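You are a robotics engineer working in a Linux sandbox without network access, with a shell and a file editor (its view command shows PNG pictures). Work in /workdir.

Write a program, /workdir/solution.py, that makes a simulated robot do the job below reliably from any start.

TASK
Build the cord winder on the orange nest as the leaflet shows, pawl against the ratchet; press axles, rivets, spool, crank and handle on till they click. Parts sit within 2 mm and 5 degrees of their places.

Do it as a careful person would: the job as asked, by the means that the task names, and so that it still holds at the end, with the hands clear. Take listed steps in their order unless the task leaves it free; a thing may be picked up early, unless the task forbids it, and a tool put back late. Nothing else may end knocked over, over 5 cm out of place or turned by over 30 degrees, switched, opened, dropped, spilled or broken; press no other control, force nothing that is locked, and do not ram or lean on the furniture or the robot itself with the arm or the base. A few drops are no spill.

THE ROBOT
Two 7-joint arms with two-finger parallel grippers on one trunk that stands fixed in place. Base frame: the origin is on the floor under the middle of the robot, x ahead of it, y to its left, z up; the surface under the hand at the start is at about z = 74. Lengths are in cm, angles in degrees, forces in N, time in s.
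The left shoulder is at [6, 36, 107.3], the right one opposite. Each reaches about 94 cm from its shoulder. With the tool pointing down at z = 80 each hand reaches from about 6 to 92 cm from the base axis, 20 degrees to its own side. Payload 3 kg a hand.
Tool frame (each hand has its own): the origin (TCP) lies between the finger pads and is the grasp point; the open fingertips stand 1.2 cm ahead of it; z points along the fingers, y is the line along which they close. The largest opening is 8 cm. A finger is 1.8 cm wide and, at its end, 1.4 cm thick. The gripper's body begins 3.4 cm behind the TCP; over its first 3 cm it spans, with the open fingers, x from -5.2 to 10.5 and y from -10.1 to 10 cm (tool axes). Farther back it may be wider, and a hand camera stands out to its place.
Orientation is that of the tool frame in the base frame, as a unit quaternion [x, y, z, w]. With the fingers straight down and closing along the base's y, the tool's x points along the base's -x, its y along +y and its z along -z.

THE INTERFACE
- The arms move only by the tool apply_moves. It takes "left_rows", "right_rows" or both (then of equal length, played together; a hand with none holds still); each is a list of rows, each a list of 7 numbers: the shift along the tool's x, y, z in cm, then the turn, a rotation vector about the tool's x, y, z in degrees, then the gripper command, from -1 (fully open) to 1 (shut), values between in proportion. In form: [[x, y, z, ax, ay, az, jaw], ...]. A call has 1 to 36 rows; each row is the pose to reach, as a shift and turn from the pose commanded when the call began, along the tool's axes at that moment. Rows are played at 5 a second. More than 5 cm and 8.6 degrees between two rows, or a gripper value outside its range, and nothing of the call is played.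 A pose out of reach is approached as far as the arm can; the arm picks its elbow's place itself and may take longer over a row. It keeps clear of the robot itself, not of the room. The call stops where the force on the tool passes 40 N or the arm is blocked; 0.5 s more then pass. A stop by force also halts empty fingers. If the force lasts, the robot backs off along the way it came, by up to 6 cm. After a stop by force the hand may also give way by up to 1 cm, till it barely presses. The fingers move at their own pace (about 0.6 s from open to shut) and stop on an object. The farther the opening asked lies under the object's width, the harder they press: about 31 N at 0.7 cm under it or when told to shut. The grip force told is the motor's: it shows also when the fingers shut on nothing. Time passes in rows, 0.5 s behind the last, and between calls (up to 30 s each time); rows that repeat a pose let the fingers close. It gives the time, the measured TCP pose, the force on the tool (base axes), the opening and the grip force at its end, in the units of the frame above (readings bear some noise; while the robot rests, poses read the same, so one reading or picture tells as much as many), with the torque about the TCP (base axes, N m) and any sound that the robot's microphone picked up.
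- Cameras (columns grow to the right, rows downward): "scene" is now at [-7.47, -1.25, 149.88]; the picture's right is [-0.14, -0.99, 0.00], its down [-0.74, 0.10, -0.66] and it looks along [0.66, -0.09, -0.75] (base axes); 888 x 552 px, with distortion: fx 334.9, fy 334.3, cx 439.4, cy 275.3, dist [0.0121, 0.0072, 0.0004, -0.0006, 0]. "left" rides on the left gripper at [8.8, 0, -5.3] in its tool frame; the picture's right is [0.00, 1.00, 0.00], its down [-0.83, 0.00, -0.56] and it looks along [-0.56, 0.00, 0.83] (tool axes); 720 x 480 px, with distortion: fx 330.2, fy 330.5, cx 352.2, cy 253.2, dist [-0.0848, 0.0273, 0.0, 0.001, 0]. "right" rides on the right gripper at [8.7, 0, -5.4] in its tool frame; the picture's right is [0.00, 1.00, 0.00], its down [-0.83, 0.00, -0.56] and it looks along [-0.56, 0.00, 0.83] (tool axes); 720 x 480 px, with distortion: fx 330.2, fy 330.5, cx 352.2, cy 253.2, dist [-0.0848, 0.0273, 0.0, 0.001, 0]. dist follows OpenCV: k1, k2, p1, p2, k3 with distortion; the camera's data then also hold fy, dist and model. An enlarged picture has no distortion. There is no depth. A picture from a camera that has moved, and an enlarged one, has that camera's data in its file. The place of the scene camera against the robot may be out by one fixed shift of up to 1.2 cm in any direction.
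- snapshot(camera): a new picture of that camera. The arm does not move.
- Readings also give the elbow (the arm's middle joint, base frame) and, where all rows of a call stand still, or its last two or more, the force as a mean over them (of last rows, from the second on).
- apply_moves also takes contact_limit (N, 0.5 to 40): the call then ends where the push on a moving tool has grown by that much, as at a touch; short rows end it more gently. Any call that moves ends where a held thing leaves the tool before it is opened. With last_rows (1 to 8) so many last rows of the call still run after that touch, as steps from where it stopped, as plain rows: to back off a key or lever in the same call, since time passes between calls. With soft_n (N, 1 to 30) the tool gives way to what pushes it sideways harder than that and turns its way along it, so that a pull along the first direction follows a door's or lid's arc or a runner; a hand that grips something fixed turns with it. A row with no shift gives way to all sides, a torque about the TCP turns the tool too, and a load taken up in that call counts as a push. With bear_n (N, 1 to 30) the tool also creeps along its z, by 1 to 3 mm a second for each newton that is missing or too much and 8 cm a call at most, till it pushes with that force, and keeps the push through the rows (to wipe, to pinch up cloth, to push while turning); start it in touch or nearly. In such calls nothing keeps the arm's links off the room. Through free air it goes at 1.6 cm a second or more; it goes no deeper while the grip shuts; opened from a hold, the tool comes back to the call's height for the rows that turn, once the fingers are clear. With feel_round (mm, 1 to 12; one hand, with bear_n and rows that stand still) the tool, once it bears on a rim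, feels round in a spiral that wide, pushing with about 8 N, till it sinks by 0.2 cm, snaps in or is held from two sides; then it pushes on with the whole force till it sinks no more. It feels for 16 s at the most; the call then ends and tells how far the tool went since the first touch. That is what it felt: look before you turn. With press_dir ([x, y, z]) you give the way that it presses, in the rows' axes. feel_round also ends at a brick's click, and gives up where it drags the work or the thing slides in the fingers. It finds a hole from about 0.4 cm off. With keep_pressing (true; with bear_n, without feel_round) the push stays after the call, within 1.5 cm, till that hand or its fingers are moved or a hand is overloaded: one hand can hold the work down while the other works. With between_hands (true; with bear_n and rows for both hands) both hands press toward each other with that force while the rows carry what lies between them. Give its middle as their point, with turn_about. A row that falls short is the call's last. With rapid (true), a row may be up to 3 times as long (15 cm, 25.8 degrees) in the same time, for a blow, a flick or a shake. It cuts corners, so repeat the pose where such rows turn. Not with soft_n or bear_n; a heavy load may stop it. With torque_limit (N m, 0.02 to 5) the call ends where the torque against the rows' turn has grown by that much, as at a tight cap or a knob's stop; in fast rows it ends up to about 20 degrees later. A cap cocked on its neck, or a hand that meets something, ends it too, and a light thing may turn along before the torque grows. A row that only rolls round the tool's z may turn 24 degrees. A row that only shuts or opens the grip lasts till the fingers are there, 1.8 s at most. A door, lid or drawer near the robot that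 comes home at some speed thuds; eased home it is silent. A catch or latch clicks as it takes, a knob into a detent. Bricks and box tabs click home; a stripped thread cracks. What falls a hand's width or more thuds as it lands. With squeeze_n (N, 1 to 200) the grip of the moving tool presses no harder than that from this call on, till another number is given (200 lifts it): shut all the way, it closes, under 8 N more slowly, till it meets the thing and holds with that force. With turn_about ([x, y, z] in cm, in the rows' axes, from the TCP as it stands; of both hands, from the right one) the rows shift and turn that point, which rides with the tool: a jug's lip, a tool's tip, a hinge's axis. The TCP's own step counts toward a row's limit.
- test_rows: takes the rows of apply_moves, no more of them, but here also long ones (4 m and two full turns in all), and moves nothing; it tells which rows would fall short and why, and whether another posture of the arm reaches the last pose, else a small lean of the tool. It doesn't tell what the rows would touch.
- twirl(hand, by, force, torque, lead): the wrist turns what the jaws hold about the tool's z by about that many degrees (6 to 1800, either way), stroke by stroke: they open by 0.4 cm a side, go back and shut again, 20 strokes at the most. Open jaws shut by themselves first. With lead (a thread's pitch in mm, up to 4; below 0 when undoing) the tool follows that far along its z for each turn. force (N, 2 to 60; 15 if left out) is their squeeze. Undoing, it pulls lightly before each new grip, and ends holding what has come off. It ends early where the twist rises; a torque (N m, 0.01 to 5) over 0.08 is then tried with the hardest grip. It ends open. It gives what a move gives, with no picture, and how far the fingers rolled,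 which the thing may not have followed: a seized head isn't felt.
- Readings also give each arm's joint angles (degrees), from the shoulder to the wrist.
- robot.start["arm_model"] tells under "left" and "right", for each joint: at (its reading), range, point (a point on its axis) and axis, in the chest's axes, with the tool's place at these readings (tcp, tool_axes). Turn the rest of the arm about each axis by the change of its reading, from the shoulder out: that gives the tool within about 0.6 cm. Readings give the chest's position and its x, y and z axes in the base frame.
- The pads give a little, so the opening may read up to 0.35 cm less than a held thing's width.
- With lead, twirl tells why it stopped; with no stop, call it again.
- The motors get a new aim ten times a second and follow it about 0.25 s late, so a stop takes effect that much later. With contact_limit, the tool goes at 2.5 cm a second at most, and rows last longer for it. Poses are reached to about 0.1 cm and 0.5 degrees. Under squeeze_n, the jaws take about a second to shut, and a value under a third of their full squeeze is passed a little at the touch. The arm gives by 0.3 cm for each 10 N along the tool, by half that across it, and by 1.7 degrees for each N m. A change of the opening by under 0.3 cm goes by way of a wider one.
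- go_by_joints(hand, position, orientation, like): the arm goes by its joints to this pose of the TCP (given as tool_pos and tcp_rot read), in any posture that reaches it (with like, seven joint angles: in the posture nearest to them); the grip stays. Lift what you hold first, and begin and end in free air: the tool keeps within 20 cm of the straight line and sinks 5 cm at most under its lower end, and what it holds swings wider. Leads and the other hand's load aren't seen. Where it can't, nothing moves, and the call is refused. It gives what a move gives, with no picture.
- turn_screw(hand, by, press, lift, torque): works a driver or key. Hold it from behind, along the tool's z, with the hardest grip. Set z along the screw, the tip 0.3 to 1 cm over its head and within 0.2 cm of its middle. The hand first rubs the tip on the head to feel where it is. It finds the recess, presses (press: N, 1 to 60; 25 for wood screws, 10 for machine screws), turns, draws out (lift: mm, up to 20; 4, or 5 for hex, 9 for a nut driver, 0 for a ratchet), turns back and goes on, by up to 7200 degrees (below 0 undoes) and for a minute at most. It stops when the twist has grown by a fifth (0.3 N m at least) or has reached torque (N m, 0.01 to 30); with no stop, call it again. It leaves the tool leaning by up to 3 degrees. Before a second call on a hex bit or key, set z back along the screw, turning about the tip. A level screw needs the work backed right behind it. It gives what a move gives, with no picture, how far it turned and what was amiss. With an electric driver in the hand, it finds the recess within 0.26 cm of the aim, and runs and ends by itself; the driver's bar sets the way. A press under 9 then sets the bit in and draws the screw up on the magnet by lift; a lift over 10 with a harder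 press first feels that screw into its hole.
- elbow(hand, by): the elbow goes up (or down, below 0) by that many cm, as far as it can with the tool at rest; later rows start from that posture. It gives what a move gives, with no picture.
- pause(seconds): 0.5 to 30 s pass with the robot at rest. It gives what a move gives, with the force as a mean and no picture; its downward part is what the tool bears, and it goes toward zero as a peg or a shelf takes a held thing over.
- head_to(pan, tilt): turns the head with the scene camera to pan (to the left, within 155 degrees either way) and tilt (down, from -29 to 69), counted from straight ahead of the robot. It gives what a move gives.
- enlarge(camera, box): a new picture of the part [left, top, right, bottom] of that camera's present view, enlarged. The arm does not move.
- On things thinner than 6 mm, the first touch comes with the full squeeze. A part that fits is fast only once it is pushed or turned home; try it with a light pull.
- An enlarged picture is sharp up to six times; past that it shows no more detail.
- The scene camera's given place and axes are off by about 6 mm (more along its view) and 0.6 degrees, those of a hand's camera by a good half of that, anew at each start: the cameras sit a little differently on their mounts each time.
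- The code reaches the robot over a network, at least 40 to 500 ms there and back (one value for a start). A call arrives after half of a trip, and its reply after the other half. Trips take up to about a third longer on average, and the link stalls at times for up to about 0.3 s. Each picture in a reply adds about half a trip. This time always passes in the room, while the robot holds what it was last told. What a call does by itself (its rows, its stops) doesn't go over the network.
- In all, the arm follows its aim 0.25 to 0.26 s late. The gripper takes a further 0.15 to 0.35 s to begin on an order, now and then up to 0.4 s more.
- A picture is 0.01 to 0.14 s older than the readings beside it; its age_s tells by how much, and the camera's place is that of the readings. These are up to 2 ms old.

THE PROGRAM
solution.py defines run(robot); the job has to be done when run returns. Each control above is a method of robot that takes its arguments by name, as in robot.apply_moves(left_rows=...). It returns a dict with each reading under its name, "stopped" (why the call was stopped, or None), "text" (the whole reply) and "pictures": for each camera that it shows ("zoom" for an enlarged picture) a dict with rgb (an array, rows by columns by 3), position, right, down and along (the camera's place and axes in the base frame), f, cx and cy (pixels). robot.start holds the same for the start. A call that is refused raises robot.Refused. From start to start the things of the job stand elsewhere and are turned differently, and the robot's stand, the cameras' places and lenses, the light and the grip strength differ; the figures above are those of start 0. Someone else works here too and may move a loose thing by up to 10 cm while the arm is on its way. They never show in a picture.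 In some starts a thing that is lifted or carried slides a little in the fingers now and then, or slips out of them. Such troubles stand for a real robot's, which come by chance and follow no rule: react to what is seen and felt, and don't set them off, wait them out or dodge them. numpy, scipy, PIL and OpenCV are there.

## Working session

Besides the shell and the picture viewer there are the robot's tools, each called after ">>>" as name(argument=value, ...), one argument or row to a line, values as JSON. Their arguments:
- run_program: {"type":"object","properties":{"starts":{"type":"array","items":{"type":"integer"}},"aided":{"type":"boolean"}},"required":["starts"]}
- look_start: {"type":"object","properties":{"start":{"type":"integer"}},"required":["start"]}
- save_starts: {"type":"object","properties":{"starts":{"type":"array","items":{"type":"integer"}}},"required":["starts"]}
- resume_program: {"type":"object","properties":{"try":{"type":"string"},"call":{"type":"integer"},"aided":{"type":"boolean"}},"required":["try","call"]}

Start 0 reads:
clock: 0.0
left_tool_pos: [56.15, 16.61, 104.24]
left_tcp_rot: [0.0, 1.0, 0.0, 0.0]
left_force: [-0.1, 0.6, 0.2]
left_moment: [0.04, 0.01, 0.01]
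left_grip_width: 7.99
left_finger_force: 0.1
left_joint angles: [15.7, 0.0, 5.5, 122.9, 0.0, 57.1, 21.2]
left_elbow: [13.78, 33.25, 138.74]
right_tool_pos: [49.77, -27.74, 106.71]
right_tcp_rot: [0.0, 1.0, 0.0, 0.0]
right_force: [0.3, -0.4, -0.2]
right_moment: [0.01, 0.01, 0.03]
right_grip_width: 7.97
right_finger_force: 0.1
right_joint angles: [5.7, -17.3, 4.7, 138.0, 1.6, 59.3, 9.3]
right_elbow: [4.5, -35.48, 139.81]
chest position: [-0.01, 0.01, 107.29]
chest axes: [[1.0, 0.0004, 0.0], [-0.0004, 1.0, 0.0], [0.0, 0.0, 1.0]]
head pan, tilt: [-8.0, 48.5]
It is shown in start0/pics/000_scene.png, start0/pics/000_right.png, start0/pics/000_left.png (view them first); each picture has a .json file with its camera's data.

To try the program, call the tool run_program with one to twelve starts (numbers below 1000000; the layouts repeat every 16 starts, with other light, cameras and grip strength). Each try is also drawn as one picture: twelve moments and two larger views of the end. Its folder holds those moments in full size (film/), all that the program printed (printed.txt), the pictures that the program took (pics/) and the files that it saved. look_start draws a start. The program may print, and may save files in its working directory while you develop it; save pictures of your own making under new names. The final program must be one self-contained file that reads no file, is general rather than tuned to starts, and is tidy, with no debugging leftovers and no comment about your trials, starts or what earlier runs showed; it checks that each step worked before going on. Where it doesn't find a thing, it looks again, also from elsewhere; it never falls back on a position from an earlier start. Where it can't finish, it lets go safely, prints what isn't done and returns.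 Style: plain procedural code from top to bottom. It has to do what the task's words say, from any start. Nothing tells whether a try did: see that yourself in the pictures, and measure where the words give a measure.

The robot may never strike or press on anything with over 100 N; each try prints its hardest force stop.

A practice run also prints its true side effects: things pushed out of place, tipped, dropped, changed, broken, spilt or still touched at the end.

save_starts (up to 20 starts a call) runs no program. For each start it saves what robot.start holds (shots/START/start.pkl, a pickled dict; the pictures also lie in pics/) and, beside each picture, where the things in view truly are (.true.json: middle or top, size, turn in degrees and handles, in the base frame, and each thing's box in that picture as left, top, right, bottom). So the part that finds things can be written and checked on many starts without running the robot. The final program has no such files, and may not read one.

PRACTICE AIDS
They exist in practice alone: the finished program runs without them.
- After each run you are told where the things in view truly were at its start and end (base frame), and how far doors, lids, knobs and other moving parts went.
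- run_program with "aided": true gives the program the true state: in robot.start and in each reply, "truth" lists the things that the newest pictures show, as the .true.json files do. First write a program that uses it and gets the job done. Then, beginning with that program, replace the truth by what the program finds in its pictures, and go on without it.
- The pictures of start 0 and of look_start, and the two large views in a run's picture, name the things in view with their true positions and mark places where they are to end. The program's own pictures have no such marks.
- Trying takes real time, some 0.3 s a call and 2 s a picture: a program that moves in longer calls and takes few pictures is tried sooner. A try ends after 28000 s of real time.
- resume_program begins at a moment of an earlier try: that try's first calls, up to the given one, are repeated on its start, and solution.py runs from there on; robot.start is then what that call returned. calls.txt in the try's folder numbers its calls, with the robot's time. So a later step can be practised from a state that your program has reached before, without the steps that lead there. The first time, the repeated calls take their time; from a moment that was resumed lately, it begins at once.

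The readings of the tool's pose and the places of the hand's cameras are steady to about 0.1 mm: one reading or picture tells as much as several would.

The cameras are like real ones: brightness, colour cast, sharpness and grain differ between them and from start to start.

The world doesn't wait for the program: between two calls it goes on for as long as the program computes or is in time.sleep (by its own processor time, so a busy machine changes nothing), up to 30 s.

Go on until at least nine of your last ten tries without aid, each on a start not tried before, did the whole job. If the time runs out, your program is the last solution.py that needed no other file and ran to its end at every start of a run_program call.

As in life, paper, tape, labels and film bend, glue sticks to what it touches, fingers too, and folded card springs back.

```bash
cd /workdir; ls -laR . | head -50; cat start0/pics/*.json; nproc; free -g; python3 -c "import cv2, scipy, numpy; print(cv2.__version__, scipy.__version__, numpy.__version__)"; pip list 2>/dev/null
```

```text
.:
total 16
drwxr-xr-x  4 agent agent 4096 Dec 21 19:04 .
drwxr-xr-x 22 root  root  4096 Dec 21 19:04 ..
drwxr-xr-x  2 agent agent 4096 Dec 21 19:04 pics
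drwxr-xr-x  3 agent agent 4096 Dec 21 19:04 start0

./pics:
total 8
drwxr-xr-x 2 agent agent 4096 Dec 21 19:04 .
drwxr-xr-x 4 agent agent 4096 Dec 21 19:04 ..

./start0:
total 12
drwxr-xr-x 3 agent agent 4096 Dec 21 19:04 .
drwxr-xr-x 4 agent agent 4096 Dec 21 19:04 ..
drwxr-xr-x 2 agent agent 4096 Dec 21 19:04 pics

./start0/pics:
total 1436
drwxr-xr-x 2 agent agent   4096 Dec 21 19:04 .
drwxr-xr-x 3 agent agent   4096 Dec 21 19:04 ..
-rw-r--r-- 1 agent agent    267 Jan  1  1970 000_left.json
-rw-r--r-- 1 agent agent 444929 Jan  1  1970 000_left.png
-rw-r--r-- 1 agent agent    270 Jan  1  1970 000_right.json
-rw-r--r-- 1 agent agent 424896 Jan  1  1970 000_right.png
-rw-r--r-- 1 agent agent    274 Jan  1  1970 000_scene.json
-rw-r--r-- 1 agent agent 574248 Jan  1  1970 000_scene.png
{"position": [47.3, 16.64, 109.5], "right": [-0.0004, 1.0, -0.0008], "down": [0.8265, 0.0007, 0.5629], "along": [0.5629, -0.0005, -0.8265], "f": 330.2, "cx": 352.2, "cy": 253.2, "fy": 330.5, "dist": [-0.0848, 0.0273, 0.0, 0.001, 0], "model": "radial", "age_s": 0.028}{"position": [41.11, -27.86, 111.98], "right": [-0.0002, 1.0, -0.0007], "down": [0.8265, 0.0006, 0.5629], "along": [0.5629, -0.0005, -0.8265], "f": 330.2, "cx": 352.2, "cy": 253.2, "fy": 330.5, "dist": [-0.0848, 0.0273, 0.0, 0.001, 0], "model": "radial", "age_s": 0.023}{"position": [-7.47, -1.25, 149.88], "right": [-0.1382, -0.9904, 0.0], "down": [-0.7418, 0.1035, -0.6626], "along": [0.6562, -0.0916, -0.749], "f": 334.9, "cx": 439.4, "cy": 275.3, "fy": 334.3, "dist": [0.0121, 0.0072, 0.0004, -0.0006, 0], "model": "radial", "age_s": 0.043}2
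               total        used        free      shared  buff/cache   available
Mem:               3           0           3           0           0           3
Swap:              0           0           0
4.12.0 1.16.1 2.3.5
```

View /workdir/start0/pics/000_scene.png

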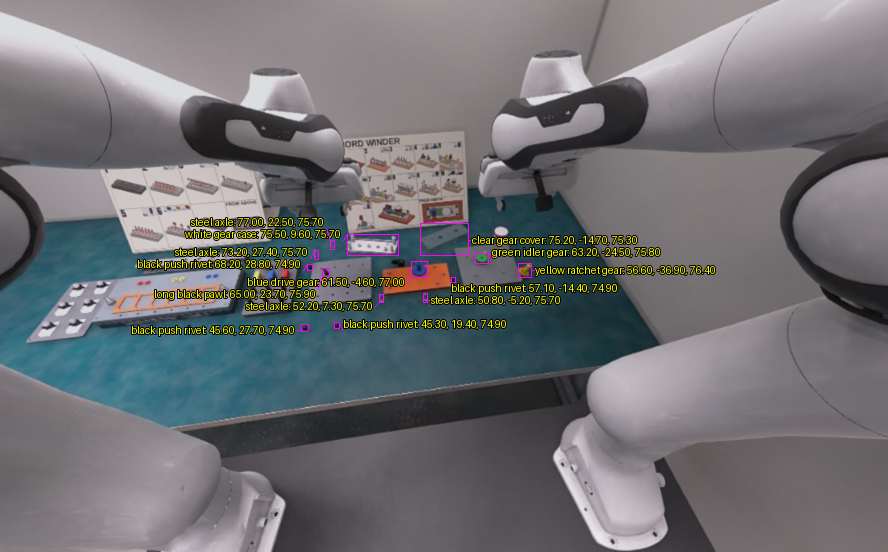

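View /workdir/start0/pics/000_right.png

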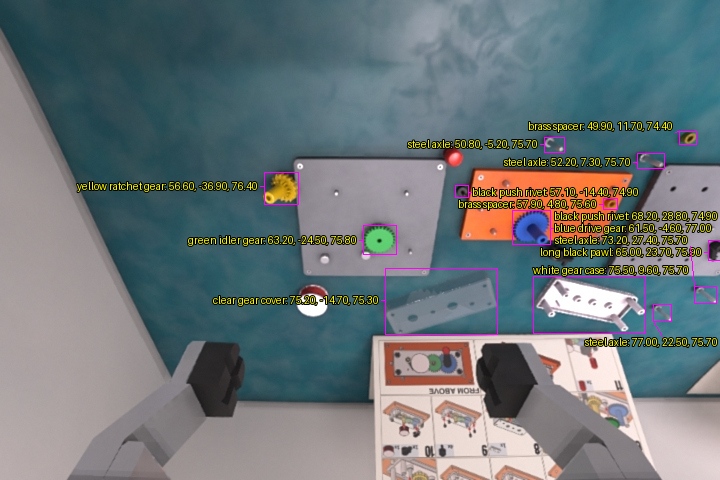

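View /workdir/start0/pics/000_left.png

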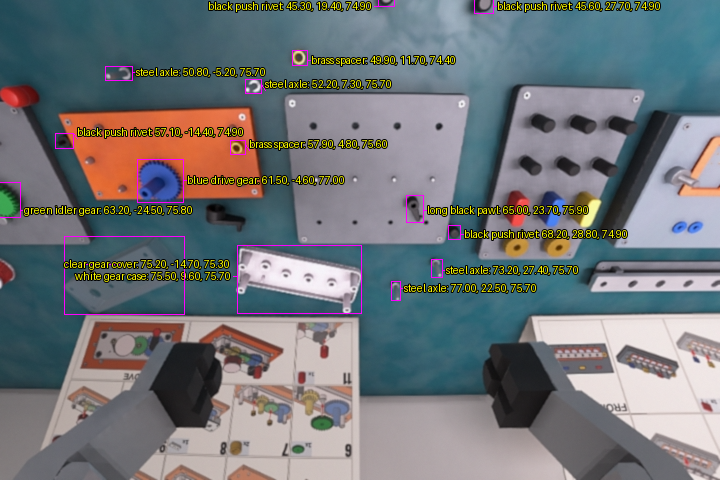

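>>> save_starts(
  starts=[0,1,2,3,4,5,6,7,8,9,10,11,12,13,14,15],
)

```text
shots/0: start.pkl, pics/000_scene.true.json, pics/000_right.true.json, pics/000_left.true.json
shots/1: start.pkl, pics/000_scene.true.json, pics/000_right.true.json, pics/000_left.true.json
shots/2: start.pkl, pics/000_scene.true.json, pics/000_right.true.json, pics/000_left.true.json
shots/3: start.pkl, pics/000_scene.true.json, pics/000_right.true.json, pics/000_left.true.json
shots/4: start.pkl, pics/000_scene.true.json, pics/000_right.true.json, pics/000_left.true.json
shots/5: start.pkl, pics/000_scene.true.json, pics/000_right.true.json, pics/000_left.true.json
shots/6: start.pkl, pics/000_scene.true.json, pics/000_right.true.json, pics/000_left.true.json
shots/7: start.pkl, pics/000_scene.true.json, pics/000_right.true.json, pics/000_left.true.json
shots/8: start.pkl, pics/000_scene.true.json, pics/000_right.true.json, pics/000_left.true.json
shots/9: start.pkl, pics/000_scene.true.json, pics/000_right.true.json, pics/000_left.true.json
shots/10: start.pkl, pics/000_scene.true.json, pics/000_right.true.json, pics/000_left.true.json
shots/11: start.pkl, pics/000_scene.true.json, pics/000_right.true.json, pics/000_left.true.json
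shots/12: start.pkl, pics/000_scene.true.json, pics/000_right.true.json, pics/000_left.true.json
shots/13: start.pkl, pics/000_scene.true.json, pics/000_right.true.json, pics/000_left.true.json
shots/14: start.pkl, pics/000_scene.true.json, pics/000_right.true.json, pics/000_left.true.json
shots/15: start.pkl, pics/000_scene.true.json, pics/000_right.true.json, pics/000_left.true.json
```

```bash
cd /workdir; ls -R shots/0; cat shots/0/pics/000_scene.true.json; echo; cat shots/0/pics/000_right.true.json; echo; python3 -c "
import pickle
s=pickle.load(open('shots/0/start.pkl','rb'))
for k,v in s.items():
    if k=='pictures':
        for c,p in v.items(): print(c,{a:(b.shape if a=='rgb' else b) for a,b in p.items()})
    else: print(k,':',v)
"
```

```text
shots/0:
pics
start.pkl

shots/0/pics:
000_left.json
000_left.png
000_left.true.json
000_right.json
000_right.png
000_right.true.json
000_scene.json
000_scene.png
000_scene.true.json
{"time_s": 0.0, "things": [{"name": "white gear case", "centre": [75.5, 9.6, 75.7], "size": [16.0, 5.8, 3.4], "yaw": -104.0, "tilt": 0, "foot_top_z": [74.0, 77.4], "box": [347, 234, 398, 255]}, {"name": "clear gear cover", "centre": [75.2, -14.7, 75.3], "size": [16.0, 5.8, 2.7], "yaw": 114.0, "tilt": 0, "foot_top_z": [74.0, 76.7], "box": [420, 223, 468, 255]}, {"name": "blue drive gear", "centre": [61.5, -4.6, 77.0], "size": [4.8, 4.8, 3.7], "yaw": -58.0, "tilt": 0, "foot_top_z": [75.2, 78.9], "box": [411, 261, 427, 277]}, {"name": "green idler gear", "centre": [63.2, -24.5, 75.8], "size": [4.2, 4.2, 1.3], "yaw": 115.0, "tilt": 0, "foot_top_z": [75.2, 76.5], "box": [475, 253, 488, 263]}, {"name": "yellow ratchet gear", "centre": [56.6, -36.9, 76.4], "size": [3.6, 3.6, 3.7], "yaw": -129.0, "tilt": 22, "foot_top_z": [73.7, 79.1], "box": [518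, 263, 531, 277]}, {"name": "long black pawl", "centre": [65.0, 23.7, 75.9], "size": [2.1, 3.0, 1.3], "yaw": -92.0, "tilt": 0, "foot_top_z": [75.2, 76.5], "box": [322, 268, 329, 276]}, {"name": "brass spacer", "centre": [49.9, 11.7, 74.4], "size": [1.2, 1.2, 0.8], "yaw": -148.0, "tilt": 0, "foot_top_z": [74.0, 74.8]}, {"name": "brass spacer", "centre": [57.9, 4.8, 75.6], "size": [1.2, 1.2, 0.8], "yaw": -85.0, "tilt": 0, "foot_top_z": [75.2, 76.0]}, {"name": "steel axle", "centre": [52.2, 7.3, 75.7], "size": [1.1, 1.1, 3.4], "yaw": -171.0, "tilt": 0, "foot_top_z": [74.0, 77.4], "box": [379, 294, 383, 302]}, {"name": "steel axle", "centre": [77.0, 22.5, 75.7], "size": [1.1, 1.1, 3.4], "yaw": 107.0, "tilt": 0, "foot_top_z": [74.0, 77.4], "box": [330, 240, 334, 249]}, {"name": "steel axle", "centre": [73.2, 27.4, 75.7], "size": [1.1, 1.1, 3.4], "yaw": -6.0, "tilt": 0, "foot_top_z": [74.0, 77.4], "box": [314, 250, 318, 259]}, {"name": "steel axle", "centre": [50.8, -5.2, 75.7], "size": [1.1, 1.1, 3.4], "yaw": -164.0, "tilt": 0, "foot_top_z": [74.0, 77.4], "box": [423, 293, 427, 302]}, {"name": "black push rivet", "centre": [68.2, 28.8, 74.9], "size": [1.3, 1.3, 1.9], "yaw": 39.0, "tilt": 0, "foot_top_z": [74.0, 75.9], "box": [307, 264, 312, 270]}, {"name": "black push rivet", "centre": [45.3, 19.4, 74.9], "size": [1.3, 1.3, 1.9], "yaw": -146.0, "tilt": 0, "foot_top_z": [74.0, 75.9], "box": [334, 322, 339, 328]}, {"name": "black push rivet", "centre": [57.1, -14.4, 74.9], "size": [1.3, 1.3, 1.9], "yaw": 73.0, "tilt": 180, "foot_top_z": [74.0, 75.9], "box": [451, 277, 455, 282]}, {"name": "black push rivet", "centre": [45.6, 27.7, 74.9], "size": [1.3, 1.3, 1.9], "yaw": 61.0, "tilt": 0, "foot_top_z": [74.0, 75.9], "box": [301, 324, 308, 331]}]}
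{"time_s": 0.0, "things": [{"name": "white gear case", "centre": [75.5, 9.6, 75.7], "size": [16.0, 5.8, 3.4], "yaw": -104.0, "tilt": 0, "foot_top_z": [74.0, 77.4], "box": [533, 276, 645, 333]}, {"name": "clear gear cover", "centre": [75.2, -14.7, 75.3], "size": [16.0, 5.8, 2.7], "yaw": 114.0, "tilt": 0, "foot_top_z": [74.0, 76.7], "box": [385, 268, 497, 334]}, {"name": "blue drive gear", "centre": [61.5, -4.6, 77.0], "size": [4.8, 4.8, 3.7], "yaw": -58.0, "tilt": 0, "foot_top_z": [75.2, 78.9], "box": [512, 210, 550, 244]}, {"name": "green idler gear", "centre": [63.2, -24.5, 75.8], "size": [4.2, 4.2, 1.3], "yaw": 115.0, "tilt": 0, "foot_top_z": [75.2, 76.5], "box": [363, 225, 396, 254]}, {"name": "yellow ratchet gear", "centre": [56.6, -36.9, 76.4], "size": [3.6, 3.6, 3.7], "yaw": -129.0, "tilt": 22, "foot_top_z": [73.7, 79.1], "box": [264, 172, 298, 204]}, {"name": "long black pawl", "centre": [65.0, 23.7, 75.9], "size": [2.1, 3.0, 1.3], "yaw": -92.0, "tilt": 0, "foot_top_z": [75.2, 76.5], "box": [708, 240, 727, 260]}, {"name": "brass spacer", "centre": [49.9, 11.7, 74.4], "size": [1.2, 1.2, 0.8], "yaw": -148.0, "tilt": 0, "foot_top_z": [74.0, 74.8], "box": [679, 131, 696, 144]}, {"name": "brass spacer", "centre": [57.9, 4.8, 75.6], "size": [1.2, 1.2, 0.8], "yaw": -85.0, "tilt": 0, "foot_top_z": [75.2, 76.0], "box": [603, 198, 617, 209]}, {"name": "steel axle", "centre": [52.2, 7.3, 75.7], "size": [1.1, 1.1, 3.4], "yaw": -171.0, "tilt": 0, "foot_top_z": [74.0, 77.4], "box": [637, 153, 664, 168]}, {"name": "steel axle", "centre": [77.0, 22.5, 75.7], "size": [1.1, 1.1, 3.4], "yaw": 107.0, "tilt": 0, "foot_top_z": [74.0, 77.4], "box": [653, 304, 671, 321]}, {"name": "steel axle", "centre": [73.2, 27.4, 75.7], "size": [1.1, 1.1, 3.4], "yaw": -6.0, "tilt": 0, "foot_top_z": [74.0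, 77.4], "box": [694, 286, 716, 303]}, {"name": "steel axle", "centre": [50.8, -5.2, 75.7], "size": [1.1, 1.1, 3.4], "yaw": -164.0, "tilt": 0, "foot_top_z": [74.0, 77.4], "box": [544, 137, 564, 152]}, {"name": "black push rivet", "centre": [68.2, 28.8, 74.9], "size": [1.3, 1.3, 1.9], "yaw": 39.0, "tilt": 0, "foot_top_z": [74.0, 75.9], "box": [726, 263, 733, 273]}, {"name": "black push rivet", "centre": [45.3, 19.4, 74.9], "size": [1.3, 1.3, 1.9], "yaw": -146.0, "tilt": 0, "foot_top_z": [74.0, 75.9]}, {"name": "black push rivet", "centre": [57.1, -14.4, 74.9], "size": [1.3, 1.3, 1.9], "yaw": 73.0, "tilt": 180, "foot_top_z": [74.0, 75.9], "box": [455, 185, 468, 197]}, {"name": "black push rivet", "centre": [45.6, 27.7, 74.9], "size": [1.3, 1.3, 1.9], "yaw": 61.0, "tilt": 0, "foot_top_z": [74.0, 75.9]}]}
stopped : None
text : clock: 0.0
left_tool_pos: [56.15, 16.61, 104.24]
left_tcp_rot: [0.0, 1.0, 0.0, 0.0]
left_force: [-0.1, 0.6, 0.2]
left_moment: [0.04, 0.01, 0.01]
left_grip_width: 7.99
left_finger_force: 0.1
left_joint angles: [15.7, 0.0, 5.5, 122.9, 0.0, 57.1, 21.2]
left_elbow: [13.78, 33.25, 138.74]
right_tool_pos: [49.77, -27.74, 106.71]
right_tcp_rot: [0.0, 1.0, 0.0, 0.0]
right_force: [0.3, -0.4, -0.2]
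right_moment: [0.01, 0.01, 0.03]
right_grip_width: 7.97
right_finger_force: 0.1
right_joint angles: [5.7, -17.3, 4.7, 138.0, 1.6, 59.3, 9.3]
right_elbow: [4.5, -35.48, 139.81]
chest position: [-0.01, 0.01, 107.29]
chest axes: [[1.0, 0.0004, 0.0], [-0.0004, 1.0, 0.0], [0.0, 0.0, 1.0]]
head pan, tilt: [-8.0, 48.5]
clock : 0.0
left_tool_pos : [56.15, 16.61, 104.24]
left_tcp_rot : [0.0, 1.0, 0.0, 0.0]
left_force : [-0.1, 0.6, 0.2]
left_moment : [0.04, 0.01, 0.01]
left_grip_width : 7.99
left_finger_force : 0.1
left_joint angles : [15.7, 0.0, 5.5, 122.9, 0.0, 57.1, 21.2]
left_elbow : [13.78, 33.25, 138.74]
right_tool_pos : [49.77, -27.74, 106.71]
right_tcp_rot : [0.0, 1.0, 0.0, 0.0]
right_force : [0.3, -0.4, -0.2]
right_moment : [0.01, 0.01, 0.03]
right_grip_width : 7.97
right_finger_force : 0.1
right_joint angles : [5.7, -17.3, 4.7, 138.0, 1.6, 59.3, 9.3]
right_elbow : [4.5, -35.48, 139.81]
chest position : [-0.01, 0.01, 107.29]
chest axes : [[1.0, 0.0004, 0.0], [-0.0004, 1.0, 0.0], [0.0, 0.0, 1.0]]
head pan, tilt : [-8.0, 48.5]
scene {'position': array([ -7.47,  -1.25, 149.88]), 'right': array([-0.1382, -0.9904,  0.    ]), 'down': array([-0.7418,  0.1035, -0.6626]), 'along': array([ 0.6562, -0.0916, -0.749 ]), 'f': 334.9, 'cx': 439.4, 'cy': 275.3, 'fy': 334.3, 'dist': array([ 0.0121,  0.0072,  0.0004, -0.0006,  0.    ]), 'model': 'radial', 'age_s': 0.043, 'rgb': (552, 888, 3)}
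right {'position': array([ 41.11, -27.86, 111.98]), 'right': array([-2.e-04,  1.e+00, -7.e-04]), 'down': array([8.265e-01, 6.000e-04, 5.629e-01]), 'along': array([ 5.629e-01, -5.000e-04, -8.265e-01]), 'f': 330.2, 'cx': 352.2, 'cy': 253.2, 'fy': 330.5, 'dist': array([-0.0848,  0.0273,  0.    ,  0.001 ,  0.    ]), 'model': 'radial', 'age_s': 0.023, 'rgb': (480, 720, 3)}
left {'position': array([ 47.3 ,  16.64, 109.5 ]), 'right': array([-4.e-04,  1.e+00, -8.e-04]), 'down': array([8.265e-01, 7.000e-04, 5.629e-01]), 'along': array([ 5.629e-01, -5.000e-04, -8.265e-01]), 'f': 330.2, 'cx': 352.2, 'cy': 253.2, 'fy': 330.5, 'dist': array([-0.0848,  0.0273,  0.    ,  0.001 ,  0.    ]), 'model': 'radial', 'age_s': 0.028, 'rgb': (480, 720, 3)}
arm_model : {'left': {'at': [15.69, 0.02, 5.47, 122.91, -0.01, 57.07, 21.18], 'range': [[-164.0, 164.0], [-99.0, 99.0], [-164.0, 164.0], [6.0, 174.0], [-164.0, 164.0], [-33.0, 179.0], [-209.0, 119.0]], 'point': [[6.0, 36.0, 0.0], [6.0, 36.0, 0.0], [6.01, 36.0, 31.6], [13.71, 33.02, 31.6], [47.94, 19.77, 17.64], [47.94, 19.77, 17.64], [56.15, 16.59, 6.94]], 'axis': [[0.0, 0.0, -1.0], [0.2705, 0.9627, 0.0], [-0.0004, 0.0001, -1.0], [0.361, 0.9326, 0.0], [-0.7827, 0.303, 0.5437], [0.361, 0.9326, 0.0], [0.0, -0.0001, 1.0]], 'slides': [False, False, False, False, False, False, False], 'tcp': [56.15, 16.59, -3.06], 'tool_axes': [[-1.0, -0.0003, 0.0], [-0.0003, 1.0, 0.0001], [0.0, 0.0001, -1.0]]}, 'right': {'at': [5.67, -17.34, 4.74, 137.95, 1.64, 59.34, 9.34], 'range': [[-164.0, 164.0], [-99.0, 99.0], [-164.0, 164.0], [6.0, 174.0], [-164.0, 164.0], [-33.0, 179.0], [-209.0, 119.0]], 'point': [[6.0, -36.0, 0.0], [6.0, -36.0, 0.0], [-3.37, -36.93, 30.16], [4.37, -35.48, 32.61], [41.07, -29.19, 20.13], [41.07, -29.19, 20.13], [49.76, -27.75, 9.43]], 'axis':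 [[0.0, 0.0, 1.0], [-0.0988, 0.9951, 0.0], [-0.2965, -0.0294, 0.9546], [-0.177, 0.9839, -0.0246], [0.8487, 0.1399, -0.51], [-0.1627, 0.9867, -0.0001], [0.0, 0.0, -1.0]], 'slides': [False, False, False, False, False, False, False], 'tcp': [49.76, -27.75, -0.57], 'tool_axes': [[-1.0, -0.0004, 0.0], [-0.0004, 1.0, 0.0], [0.0, 0.0, -1.0]]}}
```

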